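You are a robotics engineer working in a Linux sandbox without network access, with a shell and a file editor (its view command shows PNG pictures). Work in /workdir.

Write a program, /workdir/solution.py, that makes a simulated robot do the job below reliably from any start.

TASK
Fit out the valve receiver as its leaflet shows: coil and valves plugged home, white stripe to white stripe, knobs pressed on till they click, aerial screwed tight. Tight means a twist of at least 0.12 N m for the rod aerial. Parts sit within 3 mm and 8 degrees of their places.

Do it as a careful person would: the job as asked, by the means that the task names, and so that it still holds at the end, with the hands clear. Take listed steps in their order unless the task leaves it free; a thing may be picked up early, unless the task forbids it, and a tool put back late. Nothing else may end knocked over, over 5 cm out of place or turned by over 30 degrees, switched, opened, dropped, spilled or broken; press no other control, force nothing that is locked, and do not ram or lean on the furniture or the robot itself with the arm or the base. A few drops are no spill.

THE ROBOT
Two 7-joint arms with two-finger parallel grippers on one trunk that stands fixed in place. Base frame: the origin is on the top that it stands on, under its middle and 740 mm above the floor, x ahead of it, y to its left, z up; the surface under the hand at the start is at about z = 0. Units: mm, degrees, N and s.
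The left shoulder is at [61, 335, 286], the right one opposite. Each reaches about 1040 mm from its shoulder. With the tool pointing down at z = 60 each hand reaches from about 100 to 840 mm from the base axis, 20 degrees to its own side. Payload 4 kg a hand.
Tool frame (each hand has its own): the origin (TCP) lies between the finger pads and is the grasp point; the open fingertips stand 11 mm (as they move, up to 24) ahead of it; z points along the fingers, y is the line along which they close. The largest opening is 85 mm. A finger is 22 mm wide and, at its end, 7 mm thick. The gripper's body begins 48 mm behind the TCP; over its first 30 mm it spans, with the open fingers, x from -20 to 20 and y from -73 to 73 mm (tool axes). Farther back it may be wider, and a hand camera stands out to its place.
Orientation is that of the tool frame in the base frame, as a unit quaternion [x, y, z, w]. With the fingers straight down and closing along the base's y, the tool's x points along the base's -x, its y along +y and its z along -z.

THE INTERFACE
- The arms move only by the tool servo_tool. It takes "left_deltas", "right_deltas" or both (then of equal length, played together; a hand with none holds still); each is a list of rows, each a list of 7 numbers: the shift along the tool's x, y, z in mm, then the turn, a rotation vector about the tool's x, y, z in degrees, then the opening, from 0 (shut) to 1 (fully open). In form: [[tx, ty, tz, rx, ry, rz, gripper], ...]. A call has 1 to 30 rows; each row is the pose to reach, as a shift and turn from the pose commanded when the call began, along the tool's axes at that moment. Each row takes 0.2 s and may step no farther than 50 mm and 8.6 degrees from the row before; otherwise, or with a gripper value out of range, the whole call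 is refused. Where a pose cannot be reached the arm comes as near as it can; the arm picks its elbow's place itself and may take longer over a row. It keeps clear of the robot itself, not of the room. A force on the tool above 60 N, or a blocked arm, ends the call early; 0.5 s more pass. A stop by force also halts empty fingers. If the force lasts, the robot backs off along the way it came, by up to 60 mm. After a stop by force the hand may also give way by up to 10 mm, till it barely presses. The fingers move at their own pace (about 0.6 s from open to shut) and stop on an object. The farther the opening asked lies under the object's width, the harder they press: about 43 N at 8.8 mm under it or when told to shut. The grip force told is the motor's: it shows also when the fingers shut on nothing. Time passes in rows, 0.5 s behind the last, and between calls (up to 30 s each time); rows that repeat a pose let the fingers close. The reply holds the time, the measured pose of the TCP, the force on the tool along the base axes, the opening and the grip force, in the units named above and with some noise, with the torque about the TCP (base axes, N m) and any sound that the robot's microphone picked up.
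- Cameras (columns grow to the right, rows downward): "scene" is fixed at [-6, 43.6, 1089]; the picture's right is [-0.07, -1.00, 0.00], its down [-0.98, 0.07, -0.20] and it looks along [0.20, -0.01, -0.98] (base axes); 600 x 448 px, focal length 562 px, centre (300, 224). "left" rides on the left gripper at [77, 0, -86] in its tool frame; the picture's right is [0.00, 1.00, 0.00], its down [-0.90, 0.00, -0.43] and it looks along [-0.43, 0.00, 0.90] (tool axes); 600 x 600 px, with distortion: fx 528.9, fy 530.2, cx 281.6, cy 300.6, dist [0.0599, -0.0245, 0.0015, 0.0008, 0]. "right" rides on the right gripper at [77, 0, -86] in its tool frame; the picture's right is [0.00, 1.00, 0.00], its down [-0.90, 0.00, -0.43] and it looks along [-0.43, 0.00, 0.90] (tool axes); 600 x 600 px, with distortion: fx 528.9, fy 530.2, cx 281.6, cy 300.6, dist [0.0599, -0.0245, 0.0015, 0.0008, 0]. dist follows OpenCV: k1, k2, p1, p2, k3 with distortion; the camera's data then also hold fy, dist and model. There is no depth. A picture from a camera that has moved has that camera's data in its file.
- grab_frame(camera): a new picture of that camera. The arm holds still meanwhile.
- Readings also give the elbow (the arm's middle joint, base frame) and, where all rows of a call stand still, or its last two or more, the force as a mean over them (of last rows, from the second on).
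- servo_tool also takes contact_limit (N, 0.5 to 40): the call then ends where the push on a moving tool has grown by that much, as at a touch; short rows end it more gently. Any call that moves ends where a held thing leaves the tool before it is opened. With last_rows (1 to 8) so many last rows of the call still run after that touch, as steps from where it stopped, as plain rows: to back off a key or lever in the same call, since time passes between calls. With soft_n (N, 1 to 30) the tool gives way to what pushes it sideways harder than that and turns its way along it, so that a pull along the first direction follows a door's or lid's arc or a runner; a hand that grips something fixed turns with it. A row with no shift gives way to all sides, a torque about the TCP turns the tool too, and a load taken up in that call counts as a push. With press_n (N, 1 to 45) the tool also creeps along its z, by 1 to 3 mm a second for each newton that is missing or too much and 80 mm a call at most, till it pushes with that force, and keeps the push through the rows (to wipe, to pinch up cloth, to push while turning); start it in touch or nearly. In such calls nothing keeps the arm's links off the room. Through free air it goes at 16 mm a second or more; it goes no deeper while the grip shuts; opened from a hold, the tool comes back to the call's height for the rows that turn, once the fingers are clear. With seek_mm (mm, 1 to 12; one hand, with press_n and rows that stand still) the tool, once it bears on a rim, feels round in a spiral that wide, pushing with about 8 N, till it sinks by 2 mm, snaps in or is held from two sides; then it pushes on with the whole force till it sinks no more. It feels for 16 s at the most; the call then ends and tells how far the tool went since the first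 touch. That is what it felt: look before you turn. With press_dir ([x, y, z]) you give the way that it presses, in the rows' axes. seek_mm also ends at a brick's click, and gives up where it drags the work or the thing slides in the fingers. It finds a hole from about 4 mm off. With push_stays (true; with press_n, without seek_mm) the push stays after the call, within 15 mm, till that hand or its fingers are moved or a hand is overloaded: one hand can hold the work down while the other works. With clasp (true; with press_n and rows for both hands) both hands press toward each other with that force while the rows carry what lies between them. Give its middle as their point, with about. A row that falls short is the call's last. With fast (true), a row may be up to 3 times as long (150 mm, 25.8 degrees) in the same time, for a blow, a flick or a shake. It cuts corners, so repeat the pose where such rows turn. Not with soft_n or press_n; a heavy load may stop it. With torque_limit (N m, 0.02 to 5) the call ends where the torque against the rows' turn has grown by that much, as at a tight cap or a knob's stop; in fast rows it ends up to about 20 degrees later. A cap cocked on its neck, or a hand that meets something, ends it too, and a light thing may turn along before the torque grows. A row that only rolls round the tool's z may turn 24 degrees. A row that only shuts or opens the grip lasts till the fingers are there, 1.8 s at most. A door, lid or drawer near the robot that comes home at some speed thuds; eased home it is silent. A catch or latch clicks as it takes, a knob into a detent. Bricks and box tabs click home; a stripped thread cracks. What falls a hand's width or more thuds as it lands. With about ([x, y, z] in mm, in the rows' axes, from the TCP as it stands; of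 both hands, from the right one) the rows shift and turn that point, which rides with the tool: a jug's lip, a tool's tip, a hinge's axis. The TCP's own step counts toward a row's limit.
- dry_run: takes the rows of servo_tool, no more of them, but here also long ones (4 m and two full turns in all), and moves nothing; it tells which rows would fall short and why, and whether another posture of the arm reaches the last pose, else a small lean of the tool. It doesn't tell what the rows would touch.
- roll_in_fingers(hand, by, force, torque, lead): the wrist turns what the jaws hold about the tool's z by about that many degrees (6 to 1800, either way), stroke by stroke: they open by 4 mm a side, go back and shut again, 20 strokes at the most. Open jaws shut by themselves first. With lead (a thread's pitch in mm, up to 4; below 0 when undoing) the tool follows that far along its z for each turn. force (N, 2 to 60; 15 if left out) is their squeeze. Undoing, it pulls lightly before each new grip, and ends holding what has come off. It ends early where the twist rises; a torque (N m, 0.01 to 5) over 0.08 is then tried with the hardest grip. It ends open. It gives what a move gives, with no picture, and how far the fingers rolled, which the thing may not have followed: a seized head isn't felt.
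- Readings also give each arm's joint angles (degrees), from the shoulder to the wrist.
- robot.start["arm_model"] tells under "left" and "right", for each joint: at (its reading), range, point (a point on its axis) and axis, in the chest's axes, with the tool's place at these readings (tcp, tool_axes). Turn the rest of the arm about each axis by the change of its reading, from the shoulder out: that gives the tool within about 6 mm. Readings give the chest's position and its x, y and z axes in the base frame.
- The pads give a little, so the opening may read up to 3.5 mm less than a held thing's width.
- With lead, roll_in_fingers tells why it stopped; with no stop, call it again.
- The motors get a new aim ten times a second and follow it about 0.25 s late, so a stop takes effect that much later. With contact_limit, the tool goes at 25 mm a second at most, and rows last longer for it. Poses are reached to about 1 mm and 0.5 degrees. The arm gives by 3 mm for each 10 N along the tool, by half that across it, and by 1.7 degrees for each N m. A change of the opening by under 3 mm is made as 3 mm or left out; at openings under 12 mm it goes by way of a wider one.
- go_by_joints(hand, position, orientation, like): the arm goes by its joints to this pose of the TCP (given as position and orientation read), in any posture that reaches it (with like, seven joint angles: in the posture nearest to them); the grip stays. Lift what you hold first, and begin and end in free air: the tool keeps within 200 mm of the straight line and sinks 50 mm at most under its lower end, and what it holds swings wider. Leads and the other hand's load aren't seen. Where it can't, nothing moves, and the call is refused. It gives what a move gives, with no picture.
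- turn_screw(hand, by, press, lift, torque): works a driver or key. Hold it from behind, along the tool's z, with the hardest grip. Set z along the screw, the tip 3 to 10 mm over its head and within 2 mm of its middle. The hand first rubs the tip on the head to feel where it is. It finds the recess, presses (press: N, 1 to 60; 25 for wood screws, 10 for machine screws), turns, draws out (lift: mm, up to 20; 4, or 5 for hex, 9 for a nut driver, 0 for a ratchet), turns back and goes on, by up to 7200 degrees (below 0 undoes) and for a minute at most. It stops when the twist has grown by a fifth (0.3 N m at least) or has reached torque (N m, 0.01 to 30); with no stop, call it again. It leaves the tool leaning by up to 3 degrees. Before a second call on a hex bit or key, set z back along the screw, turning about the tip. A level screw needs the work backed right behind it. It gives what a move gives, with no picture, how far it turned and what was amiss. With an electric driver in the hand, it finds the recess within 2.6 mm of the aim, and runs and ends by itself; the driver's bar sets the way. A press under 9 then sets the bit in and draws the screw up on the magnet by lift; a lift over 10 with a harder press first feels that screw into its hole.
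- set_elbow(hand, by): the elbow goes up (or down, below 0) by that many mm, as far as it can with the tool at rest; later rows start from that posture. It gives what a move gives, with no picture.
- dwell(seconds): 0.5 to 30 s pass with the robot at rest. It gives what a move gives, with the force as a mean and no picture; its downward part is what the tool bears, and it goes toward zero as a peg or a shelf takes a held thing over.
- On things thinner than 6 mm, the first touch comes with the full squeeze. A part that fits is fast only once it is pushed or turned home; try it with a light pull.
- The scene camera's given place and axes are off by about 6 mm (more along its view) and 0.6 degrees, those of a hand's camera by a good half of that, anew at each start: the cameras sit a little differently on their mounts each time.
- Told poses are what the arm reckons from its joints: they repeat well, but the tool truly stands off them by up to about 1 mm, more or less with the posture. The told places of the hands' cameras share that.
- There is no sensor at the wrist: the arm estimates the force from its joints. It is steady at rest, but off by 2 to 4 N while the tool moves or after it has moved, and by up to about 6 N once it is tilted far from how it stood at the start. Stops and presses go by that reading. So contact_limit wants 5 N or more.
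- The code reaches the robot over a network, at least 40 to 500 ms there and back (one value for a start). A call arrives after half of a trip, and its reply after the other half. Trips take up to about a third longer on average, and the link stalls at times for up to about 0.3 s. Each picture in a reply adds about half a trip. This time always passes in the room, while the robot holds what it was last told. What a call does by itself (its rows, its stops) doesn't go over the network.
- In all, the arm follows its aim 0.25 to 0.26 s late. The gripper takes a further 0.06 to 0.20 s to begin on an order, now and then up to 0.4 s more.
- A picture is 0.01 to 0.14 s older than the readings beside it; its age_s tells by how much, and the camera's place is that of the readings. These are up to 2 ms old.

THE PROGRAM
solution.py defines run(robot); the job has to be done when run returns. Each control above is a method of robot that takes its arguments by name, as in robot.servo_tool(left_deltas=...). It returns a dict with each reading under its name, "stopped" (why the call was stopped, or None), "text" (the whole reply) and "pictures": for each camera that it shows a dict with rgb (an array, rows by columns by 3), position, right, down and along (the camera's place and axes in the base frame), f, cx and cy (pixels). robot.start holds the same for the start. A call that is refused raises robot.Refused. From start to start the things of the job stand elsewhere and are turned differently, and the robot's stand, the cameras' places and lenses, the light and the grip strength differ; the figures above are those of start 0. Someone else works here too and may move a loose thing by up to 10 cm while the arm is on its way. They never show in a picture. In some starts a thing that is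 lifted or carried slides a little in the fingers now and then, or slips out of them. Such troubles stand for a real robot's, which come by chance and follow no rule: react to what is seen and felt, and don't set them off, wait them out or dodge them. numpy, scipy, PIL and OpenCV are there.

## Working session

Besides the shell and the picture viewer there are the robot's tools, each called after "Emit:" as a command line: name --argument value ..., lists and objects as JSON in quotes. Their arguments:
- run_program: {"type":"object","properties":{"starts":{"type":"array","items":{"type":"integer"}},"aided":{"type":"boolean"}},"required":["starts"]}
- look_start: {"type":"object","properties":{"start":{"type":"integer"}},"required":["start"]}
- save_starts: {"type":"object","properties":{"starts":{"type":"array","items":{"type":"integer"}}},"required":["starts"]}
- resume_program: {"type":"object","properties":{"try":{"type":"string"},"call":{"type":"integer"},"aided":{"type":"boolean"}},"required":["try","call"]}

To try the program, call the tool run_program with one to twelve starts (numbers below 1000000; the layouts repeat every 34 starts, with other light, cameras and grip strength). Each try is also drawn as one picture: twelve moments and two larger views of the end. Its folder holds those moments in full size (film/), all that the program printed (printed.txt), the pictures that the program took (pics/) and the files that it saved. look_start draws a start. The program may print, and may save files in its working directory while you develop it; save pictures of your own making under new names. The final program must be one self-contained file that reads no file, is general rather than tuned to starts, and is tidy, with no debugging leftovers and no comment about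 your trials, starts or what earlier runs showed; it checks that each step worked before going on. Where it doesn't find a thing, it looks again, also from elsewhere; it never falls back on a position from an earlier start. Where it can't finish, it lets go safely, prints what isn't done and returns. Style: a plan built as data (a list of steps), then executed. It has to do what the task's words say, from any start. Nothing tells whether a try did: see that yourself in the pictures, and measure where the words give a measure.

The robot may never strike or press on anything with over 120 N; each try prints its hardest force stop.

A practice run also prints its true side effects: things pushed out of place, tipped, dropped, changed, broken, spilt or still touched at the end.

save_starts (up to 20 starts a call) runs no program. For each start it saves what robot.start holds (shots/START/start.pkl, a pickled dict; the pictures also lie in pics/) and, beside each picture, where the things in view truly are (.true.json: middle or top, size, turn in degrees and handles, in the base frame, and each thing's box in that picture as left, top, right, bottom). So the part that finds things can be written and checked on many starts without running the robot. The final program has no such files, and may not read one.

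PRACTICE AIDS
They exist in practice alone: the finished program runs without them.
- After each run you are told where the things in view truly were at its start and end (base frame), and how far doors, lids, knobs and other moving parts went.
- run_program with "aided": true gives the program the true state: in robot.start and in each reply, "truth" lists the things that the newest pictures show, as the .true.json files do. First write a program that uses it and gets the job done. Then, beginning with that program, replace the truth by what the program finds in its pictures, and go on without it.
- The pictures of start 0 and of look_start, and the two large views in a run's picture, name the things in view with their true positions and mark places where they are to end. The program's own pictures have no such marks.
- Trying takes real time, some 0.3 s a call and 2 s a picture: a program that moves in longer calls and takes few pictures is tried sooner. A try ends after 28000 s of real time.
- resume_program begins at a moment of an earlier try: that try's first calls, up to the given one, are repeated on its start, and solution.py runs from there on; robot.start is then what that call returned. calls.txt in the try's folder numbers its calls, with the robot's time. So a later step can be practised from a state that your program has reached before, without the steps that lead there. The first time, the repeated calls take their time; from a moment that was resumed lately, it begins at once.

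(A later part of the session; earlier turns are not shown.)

```bash
cd /workdir && cat dev/s1_core.py dev/s3_things.py
```

```text
import collections
import contextlib
import copy
import dataclasses
import functools
import itertools
import math
from dataclasses import dataclass

import cv2
import numpy as np
from scipy.spatial.transform import Rotation


# ---------------------------------------------------------------------------------------------
# Poses (4 x 4 matrices, mm and degrees)
# ---------------------------------------------------------------------------------------------

UP = np.array([0.0, 0.0, 1.0])


def unit(v):
    v = np.asarray(v, float)
    return v / np.maximum(np.linalg.norm(v, axis=-1, keepdims=True), 1e-9)


def pose(place=(0, 0, 0), rotation=np.eye(3)):
    result = np.eye(4)
    result[:3, :3], result[:3, 3] = rotation, place
    return result


def frame(place, z, x):
    """The pose at a place with the given z axis, its x axis as near to x as can be."""
    z = unit(z)
    x = unit(np.asarray(x, float) - z * np.dot(x, z))
    return pose(place, np.column_stack([x, np.cross(z, x), z]))


def shift(x=0.0, y=0.0, z=0.0):
    return pose((x, y, z))


def turn(x=0.0, y=0.0, z=0.0):
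    return pose(rotation=cv2.Rodrigues(np.radians([float(x), float(y), float(z)]))[0])


def nudge(six):
    return shift(*six[:3]) @ turn(*six[3:6])


def inverse(t):
    return pose(-t[:3, :3].T @ t[:3, 3], t[:3, :3].T)


def apply(t, points):
    return np.asarray(points, float) @ t[:3, :3].T + t[:3, 3]


def rotation_vector(t):
    return np.degrees(cv2.Rodrigues(np.ascontiguousarray(t[:3, :3]))[0].ravel())


def apart(a, b):
    """Distance and angle between two poses."""
    step = inverse(a) @ b
    return np.linalg.norm(step[:3, 3]), np.linalg.norm(rotation_vector(step))


def angle_between(a, b):
    return math.degrees(math.acos(np.clip(np.dot(unit(a), unit(b)), -1, 1)))


def heading(degrees):
    return np.array([math.cos(math.radians(degrees)), math.sin(math.radians(degrees)), 0.0])


def wrap(degrees):
    return (degrees + 180.0) % 360.0 - 180.0


def pointing_down(place, yaw=0.0):
    return frame(place, -UP, heading(yaw))


def between(a, b, share):
    """The pose at a share of the straight way from a to b."""
    step = inverse(a) @ b
    return a @ nudge(share * np.r_[step[:3, 3], rotation_vector(step)])


# ---------------------------------------------------------------------------------------------
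# The things of the job
# ---------------------------------------------------------------------------------------------

# Middle and spread of log(red / green), log(green / blue) and log(brightness / surroundings).
COLOURS = {
    "green": ((-0.62, 0.38, -0.4), (0.28, 0.28, 0.8)),
    "red": ((0.90, 0.10, 0.0), (0.30, 0.18, 0.9)),
    "gold": ((0.28, 1.05, -0.1), (0.14, 0.33, 0.9)),
    "orange": ((0.60, 0.66, 0.0), (0.17, 0.27, 0.7)),
    "cream": ((0.07, 0.19, 0.6), (0.09, 0.11, 0.30)),
    "silver": ((0.03, 0.07, 0.3), (0.10, 0.11, 0.50)),
    "glass": ((0.01, 0.11, -0.4), (0.11, 0.14, 0.45)),
    "black": ((0.03, 0.03, -0.9), (0.13, 0.15, 0.45)),
    "brown": ((0.40, 0.21, -0.42), (0.17, 0.13, 0.45)),
    "panel": ((0.04, 0.00, -0.3), (0.11, 0.11, 0.45)),
    "tan": ((0.30, 0.33, 0.6), (0.11, 0.14, 0.50)),
    "wood": ((0.17, 0.35, 0.4), (0.09, 0.11, 0.35)),
    "beige": ((0.09, 0.18, 0.0), (0.09, 0.12, 0.50)),
    "paper": ((0.03, 0.04, 0.5), (0.09, 0.10, 0.45)),
}


def rectangle(x, y, half_x, half_y):
    return np.array([x, y]) + np.array([(-1, -1), (1, -1), (1, 1), (-1, 1)]) * (half_x, half_y)


def circle(x, y, radius, corners=24):
    return np.array([x, y]) + radius * np.array([heading(360 * k / corners)[:2] for k in range(corners)])


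def dotted(a, b, gap):
    """Points along a straight edge, and the edge's direction at each."""
    a, b = np.asarray(a, float), np.asarray(b, float)
    count = max(1, round(np.linalg.norm(b - a) / gap))
    return a + (np.arange(count)[:, None] + 0.5) / count * (b - a), np.tile(unit(b - a), (count, 1))


def joined(pieces):
    return tuple(np.vstack(column) for column in zip(*pieces))


class Drawing:
    """A thing known by level outlines (corners, height, gap between samples) and by its colours from above."""

    middle, bands = 0.0, ()

    def __init__(self, outlines, patches):
        self.patches = patches
        self.lines = joined(dotted((*a, z), (*b, z), gap) for corners, z, gap in outlines
                            for a, b in zip(corners, np.roll(corners, -1, 0)))

    def edges(self, eye):
        return self.lines


# The board's frame lies on the table under its middle, x away from the robot.
BOARD_TOP, RACK_TOP = 9.0, 25.0
RACKS = [rectangle(0, y, 110, 24) for y in (-245, 245)]
RACK_HOLES = [(75, 245), (0, 245), (-75, 245), (75, -245), (-5, -245)]
AERIAL_PEG = (-80, -245)
BOARD = Drawing(
    [(rectangle(0, 0, 170, 380), BOARD_TOP, 6)] + [(rack, RACK_TOP, 3) for rack in RACKS]
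    + [(circle(*hole, 11, 16), RACK_TOP, 3) for hole in RACK_HOLES],
    [("wood", 1.0, RACKS, []),
     ("beige", 1.0, [rectangle(0, 0, 170, 380)], [rectangle(0, 0, 140, 350)]),
     ("beige", -1.0, [rectangle(0, 0, 200, 410)], [rectangle(0, 0, 170, 380)])])
TABLE = [box((-300, -1500, -100), (1200, 1500, 0))]
BOARD_SOLIDS = [box((-170, -380, 0), (170, 380, BOARD_TOP))] + [
    box((*rack[0], 0), (*rack[2], RACK_TOP)) for rack in RACKS]
BEHIND_BOARD = box((165, -130, -10), (260, 130, 20))

# The walls' frame lies in their corner, which is at least and at most so far from the board's middle.
WALLS = [box((-1300, 0, -100), (300, 300, 1500)), box((0, -2000, -100), (300, 300, 1500))]
CORNER = np.array([(385, 580, 0), (450, 650, 0)])

# The leaflet's frame lies on the table in the middle of its lower edge; it leans back along x.
LEAFLET_PATCHES = [("paper", 1.0, [rectangle(5, 0, 5, 210)], []),
                   ("paper", -1.0, [rectangle(-8, 0, 5, 210)], []),
                   ("paper", -0.5, [rectangle(5, side * 232, 5, 16) for side in (-1, 1)], [])]
LEAFLET_SOLIDS = [box((0, -214, 0), (8, 214, 335)).moved(shift(-2) @ turn(y=35))]

# The cabinet's frame lies level with the tops of the sockets, x along their row and y to the back.
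CABINET_TOP, PANEL = 88.0, -14.5
SOCKETS = [(x, 33.0) for x in (-124.0, -62.0, 0.0, 62.0, 124.0)]
PINS = [(-6, -6, 2.0), (6, -6, 2.0), (-6, 6, 1.55), (6, 6, 1.55)]
SHAFTS, STUD = [(-100.0, -37.0), (30.0, -37.0)], (124.0, -41.0)
CABINET = Drawing(
    [(rectangle(*socket, 18, 18), 0, 2) for socket in SOCKETS]
    + [(rectangle(x, y - 14, 2, 4), 0, 1) for x, y in SOCKETS]
    + [(circle(x + dx, y + dy, r + 0.2, 12), 0, 1) for x, y in SOCKETS for dx, dy, r in PINS]
    + [(rectangle(radius, 0, 2, 0.5) @ turn(z=angle)[:2, :2].T + shaft, PANEL, 3)
       for shaft, radius in zip(SHAFTS, (18.5, 27.5)) for angle in range(-45, 226, 15)]
    + [(circle(*STUD, 11), -9, 1.5), (rectangle(0, -1, 158.6, 69), -16, 4)],
    [("panel", 1.0, [rectangle(0, 0, 156, 66)], [rectangle(*socket, 22, 22) for socket in SOCKETS]),
     ("panel", -1.0, [rectangle(0, 0, 190, 100)], [rectangle(0, 0, 164, 74)]),
     ("panel", -0.5, [rectangle(*socket, 16, 16) for socket in SOCKETS] + [circle(*STUD, 10)], []),
     ("tan", 0.5, [rectangle(*socket, 16, 16) for socket in SOCKETS], [])])
CABINET_SOLIDS = ([box((-166, -77, -90), (166, 76, PANEL), 1)]
                  + [box((x - 18, y - 18, PANEL), (x + 18, y + 18, 0)) for x, y in SOCKETS]
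                  + [rod((*post, PANEL), (*post, -3), 4) for post in SHAFTS + [STUD]])


@dataclass(frozen=True, eq=False)
class Part:
    """A part to be fitted: a solid of revolution about z, its foot at 0 and its white stripe towards -y."""

    name: str
    kind: str
    profile: tuple  # height, radius and whether the corner there shows as a line
    bands: tuple  # from, to and colour
    seat: tuple  # where its foot ends up, in the cabinet's frame
    crown: float  # how far down the fingertips reach when it is held from above
    waist: float  # the height at which it is held from the side and leaves its crown free
    keyed: bool = False

    @property
    def length(self):
        return self.profile[-1][0]

    @property
    def middle(self):
        return self.length / 2

    def turned_over(self, place):
        return place @ shift(z=self.length) @ turn(x=180)

    def radius(self, heights):
        heights_known, radii, _ = np.array(self.profile, float).T
        return np.interp(heights, heights_known + 1e-6 * np.arange(len(radii)), radii, left=0, right=0)

    def width(self, low, high):
        return 2 * self.radius(np.linspace(low, high, 40)).max()

    def solids(self):
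        cuts = np.linspace(0, self.length, math.ceil(self.length / 26) + 1)
        solids = [box((-9, -9, -12), (9, 9, 4), 4)] if self.kind == "valve" else []
        for low, high in zip(cuts, cuts[1:]):
            radius = self.width(low + 0.1, high - 0.1) / 2
            solids.append(box((-radius, -radius, low - 2 * (low > 0)), (radius, radius, high), min(radius, 10)))
        return solids

    def balls(self):
        """Points on the part's surface."""
        heights = np.linspace(0.01, self.length - 0.01, 12)
        rings = [np.c_[circle(0, 0, self.radius(z), 12), np.full(12, z), np.zeros(12)] for z in heights]
        return np.vstack(rings + ([[(x, y, -10, r) for x, y, r in PINS]] if self.kind == "valve" else []))

    def patches(self, upright):
        """Its colours from above, as it stands on its foot or lies along x."""
        def shape(low, high, grown):
            if upright:
                return circle(0, 0, self.width(low, high) / 2 + grown)
            heights = np.linspace(low + 0.1, high - 0.1, 16)
            side = np.c_[np.linspace(low - grown, high + grown, 16) - self.middle, self.radius(heights) + grown]
            return np.vstack([side, side[::-1] * (1, -1)])

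        bands = self.bands[-1:] if upright else self.bands[:2]
        return ([(colour, 1 / len(bands), [shape(low, high, -2)], []) for low, high, colour in bands]
                + [(bands[0][2], -0.5, [shape(*bands[0][:2], 12)], [shape(*bands[0][:2], 4)]),
                   ("edge", 1.0, [shape(0, self.length, 0)], [])])

    def edges(self, eye):
        """Points and directions of the outline and the creases that show from the eye."""
        heights, radii, creased = np.array(self.profile, float).T
        far, towards = math.hypot(*eye[:2]), math.degrees(math.atan2(eye[1], eye[0]))
        outwards, upwards = (unit(np.c_[np.diff(heights), np.diff(radii)]) * (1, -1)).T
        pieces = []
        for k, (z, r) in enumerate(zip(heights[:-1], radii[:-1])):
            grazing = (r - upwards[k] * (eye[2] - z) / outwards[k]) / far if outwards[k] > 0.2 else 2
            if abs(grazing) < 1:
                for side in (-1, 1):
                    out = heading(towards + side * math.degrees(math.acos(grazing)))
                    pieces.append(dotted(r * out + z * UP, radii[k + 1] * out + heights[k + 1] * UP, 2))
            if k and r > 0:
                out = np.c_[circle(0, 0, 1, round(3 * r)), np.zeros(round(3 * r))]
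                below, above = (outwards[j] * (out @ eye - r) + upwards[j] * (eye[2] - z) > 0 for j in (k - 1, k))
                out = out[below | above if creased[k] else below != above]
                pieces.append((r * out + z * UP, np.cross(UP, out)))
        if self.keyed:
            for (x, y, r), side in itertools.product(PINS, (-1, 1)):
                at = (x, y, 0) + side * r * unit(np.cross(UP, eye - (x, y, 0)))
                pieces.append(dotted(at - 8 * UP, at - UP, 1.5))
            if -eye[1] > 0.45 * far + 15:
                pieces += [dotted((x, -15, 4), (x, -15, 21), 1) for x in (-2, 2)]
        points, directions = joined(pieces)
        rays = points[:, None] + unit(eye - points)[:, None] * np.geomspace(1.5, 70, 12)[:, None]
        free = (np.hypot(rays[..., 0], rays[..., 1]) >= self.radius(rays[..., 2]) - 0.25).all(1)
        return points[free], directions[free]


def valve(name, socket, body, bands, crown):
    foot = ((0, 0, 0), (0, 13.8, 1), (0.8, 14.5, 0), (23.5, 14.5, 1))
    return Part(name, "valve", foot + body, bands, (*SOCKETS[socket], 0), crown, 11)


def knob(name, shaft, radius, top, colour):
    profile = ((0, 0, 0), (0, radius, 1), (16, radius, 1), (20, top, 1), (20, 0, 0))
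    return Part(name, "knob", profile, ((0, 20, colour),), (*SHAFTS[shaft], -12), 3, 10)


TUBE = ((27, 15, 0), (70, 15, 0), (80, 10, 0), (84, 0, 0))
COIL = valve("green coil", 0, ((23.5, 15.2, 0), (28, 15.2, 1), (28.1, 16, 0), (61.4, 16, 0), (61.5, 15.2, 1),
                               (69, 15.2, 0), (69, 18, 1), (73, 18, 1), (73, 0, 0)),
             ((0, 28, "brown"), (28, 61.5, "green"), (61.5, 73, "brown")), 27)
RED = valve("red valve", 1, TUBE, ((0, 24, "black"), (24, 80, "red")), 36)
GOLD = valve("gold valve", 2, TUBE, ((0, 24, "black"), (24, 80, "gold")), 36)
SILVER = valve("silver valve", 3, ((38, 17.5, 0), (54, 18, 0), (64, 15.5, 0), (74, 11, 0), (88, 11, 0), (92, 8, 0),
                                   (94, 0, 0)), ((0, 24, "black"), (24, 90, "silver")), 31)
CLEAR = valve("clear valve", 4, ((72, 21, 0), (94, 15, 0), (102, 0, 0)), ((0, 24, "brown"), (24, 96, "glass")), 58)
CREAM_KNOB = knob("cream knob", 0, 14, 12, "cream")
ORANGE_KNOB = knob("orange knob", 1, 23, 19, "orange")
AERIAL = Part("rod aerial", "aerial",
              ((0, 0, 0), (0, 11.7, 0), (16, 11.7, 1), (22, 2.7, 1), (116, 2.7, 0), (119, 4.9, 0), (122, 4.9, 0),
               (125, 1.5, 0), (125, 0, 0)), ((0, 21, "gold"),), (*STUD, -9), 76, 45)
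PARTS = [COIL, RED, GOLD, SILVER, CLEAR, CREAM_KNOB, ORANGE_KNOB, AERIAL]
```

```bash
cd /workdir && cat dev/s4_vision.py
```

```text
# ---------------------------------------------------------------------------------------------
# Vision
# ---------------------------------------------------------------------------------------------

ALL_ROUND = unit([way for way in itertools.product((-1, 0, 1), repeat=3) if any(way)])


class View:
    """A picture with its camera's pose, and with the depth of whatever is known to block the sight."""

    def __init__(self, camera, picture, mount):
        self.camera, self.rgb = camera, picture["rgb"].astype(np.float32)
        self.pose = frame(picture["position"], picture["along"], picture["right"]) @ mount
        self.focal = np.array([picture["f"], picture.get("fy", picture["f"])])
        self.centre = np.array([picture["cx"], picture["cy"]])
        self.distortion = picture.get("dist", np.zeros(5))
        self.blocked, self.walls = np.full(self.rgb.shape[:2], np.inf, np.float32), []
        self.tones = self.tones_of(self.rgb)

    @staticmethod
    def tones_of(rgb):
        red, green, blue = np.log(cv2.GaussianBlur(rgb, (0, 0), 0.8) + 8).transpose(2, 0, 1)
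        light = (red + green + blue) / 3
        small = cv2.resize(light, None, fx=0.125, fy=0.125, interpolation=cv2.INTER_AREA)
        around = cv2.medianBlur((small * 45).astype(np.uint8), 23).astype(np.float32) / 45
        return np.dstack([red - green, green - blue, light - cv2.resize(around, light.shape[::-1])])

    def at(self, place):
        view = copy.copy(self)
        view.pose = place
        return view

    def behind(self, solids, walls=()):
        """The same view, with small solids and large walls hiding what lies behind them."""
        view = copy.copy(self)
        view.blocked, view.walls = self.blocked.copy(), self.walls + moved(walls, inverse(self.pose))
        for solid in moved(solids, inverse(self.pose)):
            points = (solid.grid(80.0)[:, None] + (solid.radius + 1) * ALL_ROUND).reshape(-1, 3)
            points = points[points[:, 2] > 15]
            if len(points) > 2:
                hull = cv2.convexHull(self.pixels(points).astype(np.int32))
                covered = cv2.fillConvexPoly(np.zeros(view.blocked.shape, np.uint8), hull, 1) > 0
                view.blocked[covered] = np.minimum(view.blocked[covered], points[:, 2].min())
        return view

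    def pixels(self, local):
        k1, k2, p1, p2, k3 = self.distortion
        flat = local[..., :2] / np.maximum(local[..., 2:], 1.0)
        x, y = np.clip(flat[..., 0], -1, 1), np.clip(flat[..., 1], -1, 1)
        r2 = x * x + y * y
        bend = np.stack([2 * p1 * x * y + p2 * (r2 + 2 * x * x), 2 * p2 * x * y + p1 * (r2 + 2 * y * y)], -1)
        return (flat * (1 + r2 * (k1 + r2 * (k2 + r2 * k3)))[..., None] + bend) * self.focal + self.centre

    def sees(self, points):
        """The pixels of the points, and which of them are in sight."""
        local = apply(inverse(self.pose), points)
        pixels = self.pixels(local)
        inner = np.clip(pixels, 3, np.array(self.rgb.shape[1::-1]) - 4)
        column, row = np.moveaxis(inner.astype(int), -1, 0)
        seen = (inner == pixels).all(-1) & (local[..., 2] > 15) & (local[..., 2] < self.blocked[row, column])
        for wall in self.walls:
            seen &= ~wall.hides(local)
        return pixels, seen


def sample(image, pixels):
    grid = pixels.reshape(len(pixels), -1, 2).astype(np.float32)
    values = cv2.remap(image, grid, None, cv2.INTER_LINEAR, borderMode=cv2.BORDER_REPLICATE)
    return values.reshape(*pixels.shape[:-1], 3)


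def resemblance(tones, colour):
    middle, spread = np.array(COLOURS[colour], np.float32)
    return np.exp(-0.5 * (((tones - middle) / spread) ** 2).sum(-1))


def edge_field(layers):
    """The squared slope of a picture as complex numbers, which tell an edge's direction but not its sense."""
    down, right = np.gradient(np.atleast_3d(layers), axis=(0, 1))
    return ((down + 1j * right) ** 2).sum(-1)


def search(patches, views, height, yaws, cell, count, area=None):
    """The level poses at which a pattern of patches best matches the views, laid flat at a height."""
    y, x = np.meshgrid(np.arange(-760, 700, cell), np.arange(-80, 820, cell))
    plane = np.dstack([x, y, np.full(x.shape, height)])
    maps, looks = dict.fromkeys((colour for colour, *_ in patches), 0), 0
    for view in views:
        pixels, seen = view.sees(plane)
        tones, looks = sample(view.tones, pixels), looks + seen
        for colour in maps:
            if colour == "edge":
                edges = edge_field(tones)
                maps[colour] = maps[colour] + seen * edges / (np.abs(edges) + 0.004)
            else:
                maps[colour] = maps[colour] + seen * resemblance(tones, colour)
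    maps = {colour: (values / np.maximum(looks, 1)).astype(np.complex64) for colour, values in maps.items()}
    half = math.ceil(max(np.linalg.norm(np.vstack(inner), axis=1).max() for _, _, inner, _ in patches) / cell) + 2
    best, best_yaw = np.full(x.shape, -9, np.float32), np.zeros(x.shape)
    for yaw in yaws:
        kernels = dict.fromkeys(maps, 0)
        for colour, weight, inner, without in patches:
            mask = np.zeros((2 * half + 1,) * 2, np.uint8)
            for corners, value in [(corners, 255) for corners in inner] + [(corners, 0) for corners in without]:
                cells = (corners @ turn(z=yaw)[:2, :2].T / cell + half)[:, ::-1]
                cv2.fillPoly(mask, [np.round(cells * 16).astype(np.int32)], value, cv2.LINE_AA, 4)
            kernel = edge_field(cv2.GaussianBlur(mask / 255, (0, 0), 0.7)) if colour == "edge" else mask / 255
            kernels[colour] = kernels[colour] + weight * kernel / np.abs(kernel).sum()
        score = sum(cv2.filter2D(side(maps[colour]), -1, side(kernel), borderType=cv2.BORDER_CONSTANT)
                    for colour, kernel in kernels.items() for side in (np.real, np.imag) if side(kernel).any())
        best_yaw[score > best], best = yaw, np.maximum(score, best)
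    if area:
        best[area.distance(plane) > 0] = -9
    found = []
    while len(found) < count and best.max() > 0.15:
        peak = np.unravel_index(best.argmax(), best.shape)
        found.append(shift(x[peak], y[peak], height) @ turn(z=best_yaw[peak]))
        best[np.hypot(x - x[peak], y - y[peak]) < 16] = -9
    return found


def edges_near(view, pixels, normals, reach):
    """Along each normal: where the picture has edges, and how clear they are."""
    steps = np.arange(-reach - 2.0, reach + 3)
    beside = np.array([-1.5, 0, 1.5])[:, None] * (normals[:, ::-1] * (1, -1))[:, None, None]
    line = sample(view.rgb, pixels[:, None, None] + steps[:, None, None] * normals[:, None, None] + beside).mean(2)
    slope = np.linalg.norm(line[:, 2:] - line[:, :-2], axis=2)
    before, here, after = slope[:, :-2], slope[:, 1:-1], slope[:, 2:]
    peak = (here >= before) & (here > after)
    places = steps[2:-2] + peak * 0.5 * (before - after) / np.minimum(before - 2 * here + after, -1e-6)
    contrast = (here / (line[:, 2:-2].mean(2) + 40)) ** 2
    return places, peak * contrast / (contrast + 0.12 ** 2)


@dataclass
class Fit:
    pose: np.ndarray
    support: float  # the share of the outline in sight that lies on edges of the pictures
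    views: list  # the views, their cameras corrected
    mounts: dict  # the correction of each camera


def best_of(fits):
    return max(fits, key=lambda found: found.support, default=Fit(None, 0.0, [], {}))


def fit(shape, start, views, slack, loose=(0.0, 0.0), blurs=(3.0, 1.5, 0.7, 0.35)):
    """Move a shape till its outline lies on the edges in the views.

    slack tells how far it may shift and turn about its own axes, loose how far the cameras may.
    """
    cameras = sorted({view.camera for view in views}) if loose[0] else []
    spread = np.r_[slack, np.tile(np.repeat(loose, 3), len(cameras))] + 1e-4
    change, hits = np.zeros(len(spread)), np.zeros(1)

    def shape_pose(x):
        return start @ shift(z=shape.middle) @ nudge(x) @ shift(z=-shape.middle)

    def mount(camera, x):
        return nudge(x[6 + 6 * cameras.index(camera):]) if cameras else np.eye(4)

    def pixels_of(view, points, x):
        return view.pixels(apply(inverse(view.pose @ mount(view.camera, x)) @ shape_pose(x), points))

    for blur in blurs:
        groups = []
        for view in views:
            local = view.at(inverse(shape_pose(change)) @ view.pose @ mount(view.camera, change))
            points, directions = shape.edges(local.pose[:3, 3])
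            pixels, seen = local.sees(points)
            if seen.sum() < 12:
                continue
            points, pixels = points[seen], pixels[seen]
            normals = unit(pixels_of(view, points + 0.2 * directions[seen], change) - pixels)[:, ::-1] * (1, -1)
            width = max(0.9, blur * view.focal[0] / np.median(np.linalg.norm(points - local.pose[:3, 3], axis=1)))
            slopes = np.column_stack([((pixels_of(view, points, change + 0.05 * step) - pixels) * normals).sum(1)
                                      for step in np.eye(len(change))]) / 0.05
            groups.append((slopes, width, *edges_near(view, pixels, normals, int(2.5 * width) + 1)))
        if not groups:
            return Fit(start, 0.0, views, {})
        origin = change.copy()
        for _ in range(15):
            matrix, pull, hits = np.diag(spread ** -2), -change / spread ** 2, []
            for slopes, width, places, clarity in groups:
                offsets = places - (slopes @ (change - origin))[:, None]
                weights = clarity * np.exp(-0.5 * (offsets / width) ** 2)
                trust = 1 / (weights.sum(1) + 0.3) / (2 * width) ** 2
                matrix += slopes.T @ (slopes * (trust * weights.sum(1))[:, None])
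                pull += slopes.T @ (trust * (weights * offsets).sum(1))
                hits.append(weights.max(1))
            change = change + np.linalg.solve(matrix, pull)
        hits = np.concatenate(hits)
    return Fit(shape_pose(change), hits.sum() / (len(hits) + 15),
               [view.at(view.pose @ mount(view.camera, change)) for view in views],
               {camera: mount(camera, change) for camera in cameras})


def colour_match(part, place, views):
    """How well a part at this pose shows its colours, from 0 to 1."""
    scores, weights = [], []
    for low, high, colour in part.bands:
        rings = [np.c_[circle(0, 0, 0.6 * part.radius(z)), np.full(24, z)] for z in np.linspace(low + 3, high - 3, 8)]
        points, values = np.vstack(rings), []
        for view in views:
            local = view.at(inverse(place) @ view.pose)
            pixels, seen = local.sees(points)
            if high == part.bands[-1][1] or abs(unit(local.pose[:3, 3])[2]) < 0.7:
                values += list(resemblance(sample(view.tones, pixels), colour)[seen])
        if len(values) > 40:
            scores.append(np.log(np.mean(values) + 1e-6))
            weights.append(min(high - low, 24))
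    return math.exp(np.average(scores, weights=weights)) if scores else 0.0


def right_way_round(part, place, views):
    """The part's pose; a knob's is turned over where the views show the bore in its other face."""
    votes = 0
    for view in views if part.kind == "knob" else ():
        local = view.at(inverse(place) @ view.pose)
        over = unit(local.pose[:3, 3] - part.middle * UP)[2]
        face = np.array([np.c_[circle(0, 0, r), np.full(24, part.length * (over > 0))] for r in (1, 2.5, 4, 8, 9)])
        pixels, seen = local.sees(face)
        if abs(over) > 0.5 and seen[:3].all():
            light = sample(view.rgb, pixels).mean(-1)
            bore = np.percentile(light[:3], 8) < 0.7 * np.median(light[3:])
            votes += 1 if bore == (over > 0) else -1
    return part.turned_over(place) if votes > 0 else place


def stripe_azimuth(place, views):
    """Where the white stripe stands on a valve's foot, in degrees about its axis, or None.

    The views show the valve spun about its axis, so gloss and shade are what they have in common.
    """
    ring, steps = circle(0, 0, 14.9, 360), np.arange(360)
    points = np.dstack([np.tile(ring[:, None], (1, 8, 1)), np.tile(np.linspace(5, 19, 8), (360, 1))])
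    lights, sights = [], []
    for view in views:
        local = view.at(inverse(place) @ view.pose)
        pixels, seen = local.sees(points)
        towards = round(math.degrees(math.atan2(local.pose[1, 3], local.pose[0, 3])))
        facing = np.clip((unit(local.pose[:2, 3] - ring) * unit(ring)).sum(1) - 0.35, 0, None) * seen.mean(1)
        lights.append(np.roll(np.log(np.median(sample(view.rgb, pixels).min(2), 1) + 15), -towards))
        sights.append((towards, facing))
    total, weights = np.zeros(360), np.full(360, 0.05)
    for light, (towards, facing) in zip(lights - np.median(lights, 0), sights):
        on, beside = ([light[(steps - towards + way * off) % 360] for way in (-1, 1)] for off in (4, 12))
        total, weights = total + facing * (np.min(on, 0) - np.max(beside, 0)), weights + facing
    score = total / weights
    best = int(score.argmax())
    off = wrap(steps - best)
    if score[best] < max(0.15, 1.5 * score[np.abs(off) > 20].max()):
        return None
    return best + off[(np.abs(off) < 8) & (score > score[best] / 2)].mean()
```

```bash
cd /workdir && cat dev/s5_scene.py dev/s2_shapes.py
```

```text
# ---------------------------------------------------------------------------------------------
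# What is known about the table
# ---------------------------------------------------------------------------------------------

PART_SEEN, PART_PLAIN, OUTLINE_SEEN = 0.26, 0.34, 0.5
SHIFTED = 1.2  # mm, more than two sights of a thing at rest differ by


class Trouble(Exception):
    """Something did not go as planned."""


class Refusal(Trouble):
    """The robot would not make a move."""


def upright(place):
    return place[2, 2] > 0.8


def lying(place):
    return abs(place[2, 2]) <= 0.8


def parallax(place, views):
    """The widest angle between the lines of sight on a place."""
    rays = [view.pose[:3, 3] - place for view in views if view.sees(place[None])[1][0]]
    return max((angle_between(a, b) for a, b in itertools.combinations(rays, 2)), default=0.0)


def judge(part, guess, views, level=False):
    """How convincingly the views show a part near the guess, and its pose there; level keeps height and tilt."""
    free = 0.02 if level else 1.0
    slack = (5 * free, 4, 4, 8, 6 * free, 0) if lying(guess) else (4, 4, 4 * free, 2 * free, 2 * free, 0)
    found = fit(part, guess, views, slack, blurs=(3, 1.5, 0.8))
    return found.support * colour_match(part, found.pose, views) ** 0.5, found.pose


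class Scene:
    """The poses of the things, as they were last seen."""

    def __init__(self):
        self.board = self.leaflet = self.cabinet = None
        self.loose, self.seated, self.letdowns = {}, [], collections.defaultdict(list)

    def seat(self, part):
        return self.cabinet @ shift(*part.seat)

    def height(self, place):
        """How high a pose is over the sockets."""
        return (inverse(self.cabinet) @ place)[2, 3]

    def part_solids(self, without=None):
        places = {**self.loose, **{part: self.seat(part) for part in self.seated}}
        return [solid for part in places if part is not without for solid in moved(part.solids, places[part])]

    def walls(self):
        """The walls as near as they can be, which is beyond all loose parts."""
        nearest, farthest = self.board[:3, 3] + CORNER
        points = np.vstack([nearest] + [apply(place, part.balls[:, :3]) for part, place in self.loose.items()])
        return moved(WALLS, pose(np.minimum(points.max(0), farthest)))

    def obstacles(self, without=None):
        """What stands on the table and the board."""
        return (self.walls() + moved(BOARD_SOLIDS[1:], self.board) + moved(LEAFLET_SOLIDS, self.leaflet)
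                + moved(CABINET_SOLIDS, self.cabinet) + self.part_solids(without))

    def solids(self):
        if self.cabinet is None:
            return moved(TABLE, shift(z=190))
        return TABLE + moved(BOARD_SOLIDS[:1], self.board) + self.obstacles()

    def find_board(self, views):
        best = best_of(fit(BOARD, guess @ shift(z=-20), views, (8, 8, 0, 0, 0, 2), (2, 0.3), (5, 3, 1.5, 0.7))
                       for guess in search(BOARD.patches, views, 20, range(-12, 13, 2), 4, 2))
        if best.support < OUTLINE_SEEN:
            return False
        for leaflet in search(LEAFLET_PATCHES, views, 4, range(-8, 9), 3, 1, BEHIND_BOARD.moved(best.pose)):
            self.board, self.leaflet = best.pose, shift(z=-4) @ leaflet
            return True
        return False

    def fit_cabinet(self, guess, views, slack, loose, blurs):
        seated = [solid for part in self.seated for solid in moved(part.solids, guess @ shift(*part.seat))]
        return fit(CABINET, guess, [view.behind(seated) for view in views], slack, loose, blurs)

    def find_cabinet(self, views):
        best = best_of(self.fit_cabinet(guess @ shift(x, 0, CABINET_TOP - 80) @ turn(z=flip), views,
                                        (6, 6, 2, 1, 1, 3), (2, 0.3), (4, 2, 1, 0.5))
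                       for guess in search(CABINET.patches, views, 80, range(0, 360, 4), 4, 1)
                       for flip in (0, 180) for x in (-12, 0, 12))
        if best.support >= OUTLINE_SEEN:
            self.cabinet = best.pose
        return best.support >= OUTLINE_SEEN

    def confirm_cabinet(self, views):
        """Whether the cabinet still shows where it was; where it has shifted, it may have rocked as well."""
        for slack in ((3, 3, 0.7, 0.3, 0.3, 1), (3, 3, 2, 2, 2, 1)):
            found = self.fit_cabinet(self.cabinet, views, slack, (0, 0), (3, 1.5, 0.7, 0.35))
            if apart(self.cabinet, found.pose)[0] < SHIFTED:
                break
        if found.support >= OUTLINE_SEEN:
            self.cabinet = found.pose
        return found.support >= OUTLINE_SEEN

    def camera_offset(self, views):
        """How far a camera that was turned over the cabinet is off its place, from where each view alone puts that."""
        guesses = [self.cabinet @ shift(x, y) for x, y in itertools.product((0, -7, 7), repeat=2)]
        places = np.array([best_of(self.fit_cabinet(guess, [view], (6, 6, 1, 0.5, 0.5, 2), (0, 0), (4, 2, 1))
                                   for guess in guesses).pose[:3, 3] for view in views])
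        rows = np.vstack([np.c_[np.eye(3), -view.pose[:3, :3]] for view in views])
        middle, offset = np.split(np.linalg.lstsq(rows, (places - places.mean(0)).ravel(), rcond=0.01)[0], 2)
        self.cabinet = pose(places.mean(0) + middle, self.cabinet[:3, :3])
        return pose(offset)

    def clear_of_others(self, part, views):
        solids = MAST[:2] + moved(LEAFLET_SOLIDS, self.leaflet) + self.part_solids(part)
        return [view.behind(solids, moved(CABINET_SOLIDS[:1], self.cabinet)) for view in views]

    def could_rest(self, part, place):
        """Whether a part at this pose would be neither in the air nor inside something."""
        rows = placed(part.balls, place)
        bulk = MAST + moved(CABINET_SOLIDS[:1], self.cabinet) + moved(LEAFLET_SOLIDS, self.leaflet)
        ground = TABLE + moved(BOARD_SOLIDS[:1], self.board) + self.obstacles(part)
        return clearance(rows, bulk) > -10 and clearance(rows, ground) < 14

    def doubt(self, part):
        """Forget where a part is, and trust that place less from now on."""
        self.letdowns[part].append(self.loose.pop(part))

    def guesses(self, part, views, floor):
        """Poses in which the part may rest on a surface at this height."""
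        lying = search(part.patches(False), views, floor + part.width(0, part.length) / 2, range(0, 360, 10), 2.5, 4)
        band, foot = 0.9 * part.bands[-1][1], floor + (0 if part.kind == "knob" else 14)
        standing = search(part.patches(True), views, foot + band, [0], 2.5, 3)
        return ([guess @ turn(y=90) @ shift(z=-part.middle) for guess in lying]
                + [guess @ shift(z=-band) for guess in standing])

    def find(self, part, views, floors=(BOARD_TOP,), needed=-math.inf):
        """Search the views for a loose part."""
        views = self.clear_of_others(part, views)
        guesses = [guess for floor in floors for guess in self.guesses(part, views, floor)]
        if part.kind != "knob":
            guesses += [self.board @ shift(*hole, RACK_TOP) for hole in RACK_HOLES + [AERIAL_PEG]]
        if max(floors) > BOARD_TOP:
            guesses.append(self.seat(part) @ shift(z=5))
        finds = [(score - 0.1 * sum(apart(place, before)[0] < 25 for before in self.letdowns[part]), place)
                 for score, place in (judge(part, guess, views) for guess in guesses)
                 if score >= PART_SEEN and self.could_rest(part, place)]
        score, place = max(finds, key=lambda found: found[0], default=(-math.inf, None))
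        if score > needed:
            self.loose[part] = judge(part, right_way_round(part, place, views), views)[1]
        return score > needed

    def confirm(self, part, views):
        """Whether the part still shows where it was; its pose is brought up to date."""
        views = self.clear_of_others(part, views)
        score, place = judge(part, self.loose[part], views)
        if score >= PART_SEEN:
            if parallax(apply(place, part.middle * UP), views) < 8:
                place = judge(part, self.loose[part], views, level=True)[1]
            self.loose[part] = right_way_round(part, place, views)
        return score >= PART_SEEN

    def in_sight(self, part, view):
        """The share of a loose part that the view should show."""
        return self.clear_of_others(part, [view])[0].sees(apply(self.loose[part], part.balls[:, :3]))[1].mean()

    def gone_from(self, part, view):
        """Whether the view looks at the part's place and shows nothing like it."""
        return (self.in_sight(part, view) > 0.6
                and judge(part, self.loose[part], self.clear_of_others(part, [view]))[0] < PART_SEEN / 2)

    def refresh(self, views):
        """Follow up the loose parts that are in full sight, and the cabinet."""
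        outline = apply(self.cabinet, CABINET.lines[0])
        if max(view.sees(outline)[1].mean() for view in views) > 0.3 and not self.confirm_cabinet(views):
            self.find_cabinet(views)
        for part in list(self.loose):
            if max(self.in_sight(part, view) for view in views) > 0.8 and not self.confirm(part, views):
                if self.gone_from(part, views[-1]):
                    self.find(part, views, needed=PART_PLAIN)


# ---------------------------------------------------------------------------------------------
# Solids: what may be touched, and what hides other things from a camera
# ---------------------------------------------------------------------------------------------

SIGNS = np.array(list(itertools.product((-1.0, 1.0), repeat=3)))


class Solid:
    """A box with rounded edges; a rod is such a box with no thickness of its own."""

    def __init__(self, place, half, radius=0.0):
        self.pose, self.half, self.radius = place, np.asarray(half, float), radius

    def moved(self, t):
        return Solid(t @ self.pose, self.half, self.radius)

    def distance(self, points):
        beyond = np.abs((points - self.pose[:3, 3]) @ self.pose[:3, :3]) - self.half
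        return np.linalg.norm(np.maximum(beyond, 0), axis=-1) + np.minimum(beyond.max(-1), 0) - self.radius

    def hides(self, points):
        """Which of the points lie behind the box, seen from the origin."""
        eye, ways = inverse(self.pose)[:3, 3], points @ self.pose[:3, :3] + 1e-9
        enter, leave = ((side * np.sign(ways) * (self.half + self.radius) - eye) / ways for side in (-1, 1))
        return np.maximum(enter.max(-1), 0) < np.minimum(leave.min(-1), 1)

    def grid(self, gap):
        """Points on the faces of the box, before its edges are rounded."""
        steps = [np.linspace(-h, h, math.ceil(2 * h / gap) + 1) for h in self.half]
        points = np.array(list(itertools.product(*steps)))
        return apply(self.pose, points[(np.abs(points) >= self.half - 1e-6).any(1)])


def box(low, high, radius=0.0):
    low, high = np.asarray(low, float), np.asarray(high, float)
    return Solid(pose((low + high) / 2), np.maximum(np.abs(high - low) / 2 - radius, 0), radius)


def rod(a, b, radius, wide=0.0):
    """A rod from a to b; with wide, a slab that reaches so much farther along x."""
    a, b = np.asarray(a, float), np.asarray(b, float)
    across = (1, 0, 0) if abs(unit(b - a)[0]) < 0.9 else (0, 1, 0)
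    return Solid(frame((a + b) / 2, b - a, across), (wide, 0, np.linalg.norm(b - a) / 2), radius)


def moved(solids, t):
    return [solid.moved(t) for solid in solids]


def balls(solids):
    """Rows of x, y, z and radius that stand in for the solids when these move."""
    grids = [solid.grid(max(solid.radius, 7.0)) for solid in solids]
    return np.vstack([np.c_[grid, np.full(len(grid), solid.radius)] for grid, solid in zip(grids, solids)])


def placed(rows, poses):
    """The balls at one pose, or at each of a stack of poses."""
    poses = np.asarray(poses)
    points = rows[:, :3] @ np.swapaxes(poses[..., :3, :3], -1, -2) + poses[..., None, :3, 3]
    return np.concatenate([points, np.broadcast_to(rows[:, 3:], (*points.shape[:-1], 1))], -1)


def clearance(rows, solids, enough=60.0):
    """The least gap between a set of balls (or each of a stack of sets) and the solids."""
    points = rows[..., :3].reshape(-1, 3)
    low, high = points.min(0), points.max(0)
    reach = np.linalg.norm(high - low) / 2 + rows[..., 3].max() + enough
    gap = np.full(rows.shape[:-2], enough)
    for solid in solids:
        if solid.distance((low + high) / 2) < reach:
            gap = np.minimum(gap, (solid.distance(rows[..., :3]) - rows[..., 3]).min(-1))
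    return gap


# ---------------------------------------------------------------------------------------------
# The robot's shape and kinematics
# ---------------------------------------------------------------------------------------------

FULL_OPENING = 85.0
WRIST = 310.0
CAMERA = frame((77, 0, -86), (-0.43, 0, 0.903), (0, 1, 0))
MAST = [rod((0, 0, 0), (0, 0, 30), 50), box((-115, -28, 78), (75, 28, 104), 4), rod((0, 0, 100), (-260, 0, 1000), 17)]


def fingertip(opening):
    """How far the fingertips stand ahead of the TCP."""
    return math.sqrt(57.0 ** 2 - (opening / 2 - 6.3) ** 2) - 33.0


def finger_solids(opening):
    tip, gap, solids = fingertip(opening), opening / 2, []
    for side in (-1, 1):
        knee = (0, side * (gap + 25), tip - 53)
        solids += [box((-11, side * gap, tip - 38), (11, side * (gap + 7.5), tip), 1),
                   box((-8, side * (gap + 7), tip - 38), (8, side * (gap + 13), tip - 7), 3),
                   rod((0, side * (gap + 7), tip - 38), knee, 7, wide=6),
                   rod(knee, (0, side * (56 + gap / 5), -77), 8, wide=6)]
    return solids


PALM = [box((-20, -42, -90), (20, 42, -48), 16), rod((0, 0, -122), (0, 0, -150), 41),
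        box((-21, -21, -26), (21, 21, 2), 12).moved(CAMERA), box((-55, -25, -124), (-20, 25, -84), 14),
        box((30, -48, -172), (82, 48, -136), 16)]


@functools.lru_cache(maxsize=None)
def hand_balls(opening):
    return balls(finger_solids(opening) + PALM)


class Arm:
    """Forward and inverse kinematics of one arm, from the model that the robot tells."""

    def __init__(self, model, chest):
        self.at, self.limits = np.array(model["at"]), np.array(model["range"])
        self.points, self.axes = np.array(model["point"]) + chest, unit(model["axis"])
        self.tool = frame(np.array(model["tcp"]) + chest, model["tool_axes"][2], model["tool_axes"][0])
        self.shoulder = np.r_[self.points[0, :2], self.points[1, 2]]

    def forward(self, joints):
        """The tool's pose, and a point on each joint's axis with that axis."""
        rotation, offset, points, axes = np.eye(3), np.zeros(3), [], []
        for point, axis, angle in zip(self.points, self.axes, np.radians(joints - self.at)):
            points.append(rotation @ point + offset)
            axes.append(rotation @ axis)
            rotation = rotation @ cv2.Rodrigues(axis * angle)[0]
            offset = points[-1] - rotation @ point
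        return pose(offset, rotation) @ self.tool, np.array(points), np.array(axes)

    def follow(self, goal, joints, swivels=True):
        """The joint angles for the goal that lie next to the given ones, or None; the elbow may be kept from swivelling."""
        joints = np.array(joints, float)
        for _ in range(30 if self.reaches(goal) else 0):
            tool, points, axes = self.forward(joints)
            error = np.r_[(goal - tool)[:3, 3] / 300, np.radians(rotation_vector(goal @ inverse(tool)))]
            if np.abs(error).max() < 2e-4:
                return joints
            jacobian = np.hstack([np.cross(axes, tool[:3, 3] - points) / 300, axes]).T * (1, 1, swivels, 1, 1, 1, 1)
            step = jacobian.T @ np.linalg.solve(jacobian @ jacobian.T + 1e-4 * np.eye(6), error)
            joints += np.degrees(step * min(1.0, 0.5 / np.abs(step).max()))
        return None

    def allows(self, joints, spare=2.0):
        return joints is not None and bool(((joints > self.limits[:, 0] + spare)
                                            & (joints < self.limits[:, 1] - spare)).all())

    def outward(self, place):
        """The heading from the shoulder to a place."""
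        return math.degrees(math.atan2(place[1] - self.shoulder[1], place[0] - self.shoulder[0]))

    def reaches(self, goals):
        """Whether the wrist would be neither too near to the shoulder nor too far from it."""
        span = np.linalg.norm(goals[..., :3, 3] - WRIST * goals[..., :3, 2] - self.shoulder, axis=-1)
        return (span > 255) & (span < 710)

    def posture(self, goal, swivel=0.0):
        """Joint angles for the goal with the elbow up, or None."""
        joints = np.array([self.outward(apply(goal, (0, 0, -WRIST))) * self.axes[0, 2], 15, swivel, 105, 0, 55, 0])
        joints[6] = rotation_vector(inverse(self.forward(joints)[0]) @ goal)[2] * np.sign(self.axes[6] @ self.tool[:3, 2])
        joints = self.follow(goal, joints, swivels=False)
        if joints is None:
            return None
        if abs(wrap(joints[4])) > 110:
            joints[4:] = joints[4] + 180, -joints[5], joints[6] + 180
        return wrap(joints) if self.allows(wrap(joints)) else None

    def base(self):
        """The column and the shoulder, with the berth that the robot's own guard gives them."""
        return [rod(self.shoulder * (1, 1, 0), self.shoulder, 60), rod(self.shoulder - UP, self.shoulder + UP, 72)]

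    def links(self, joints, berth=0.0):
        tool, points, _ = self.forward(joints)
        return [rod(self.shoulder, points[3], 50 + berth), rod(points[3], points[5], 46 + berth),
                rod(points[5], apply(tool, (0, 0, -150)), 40 + berth)]
```

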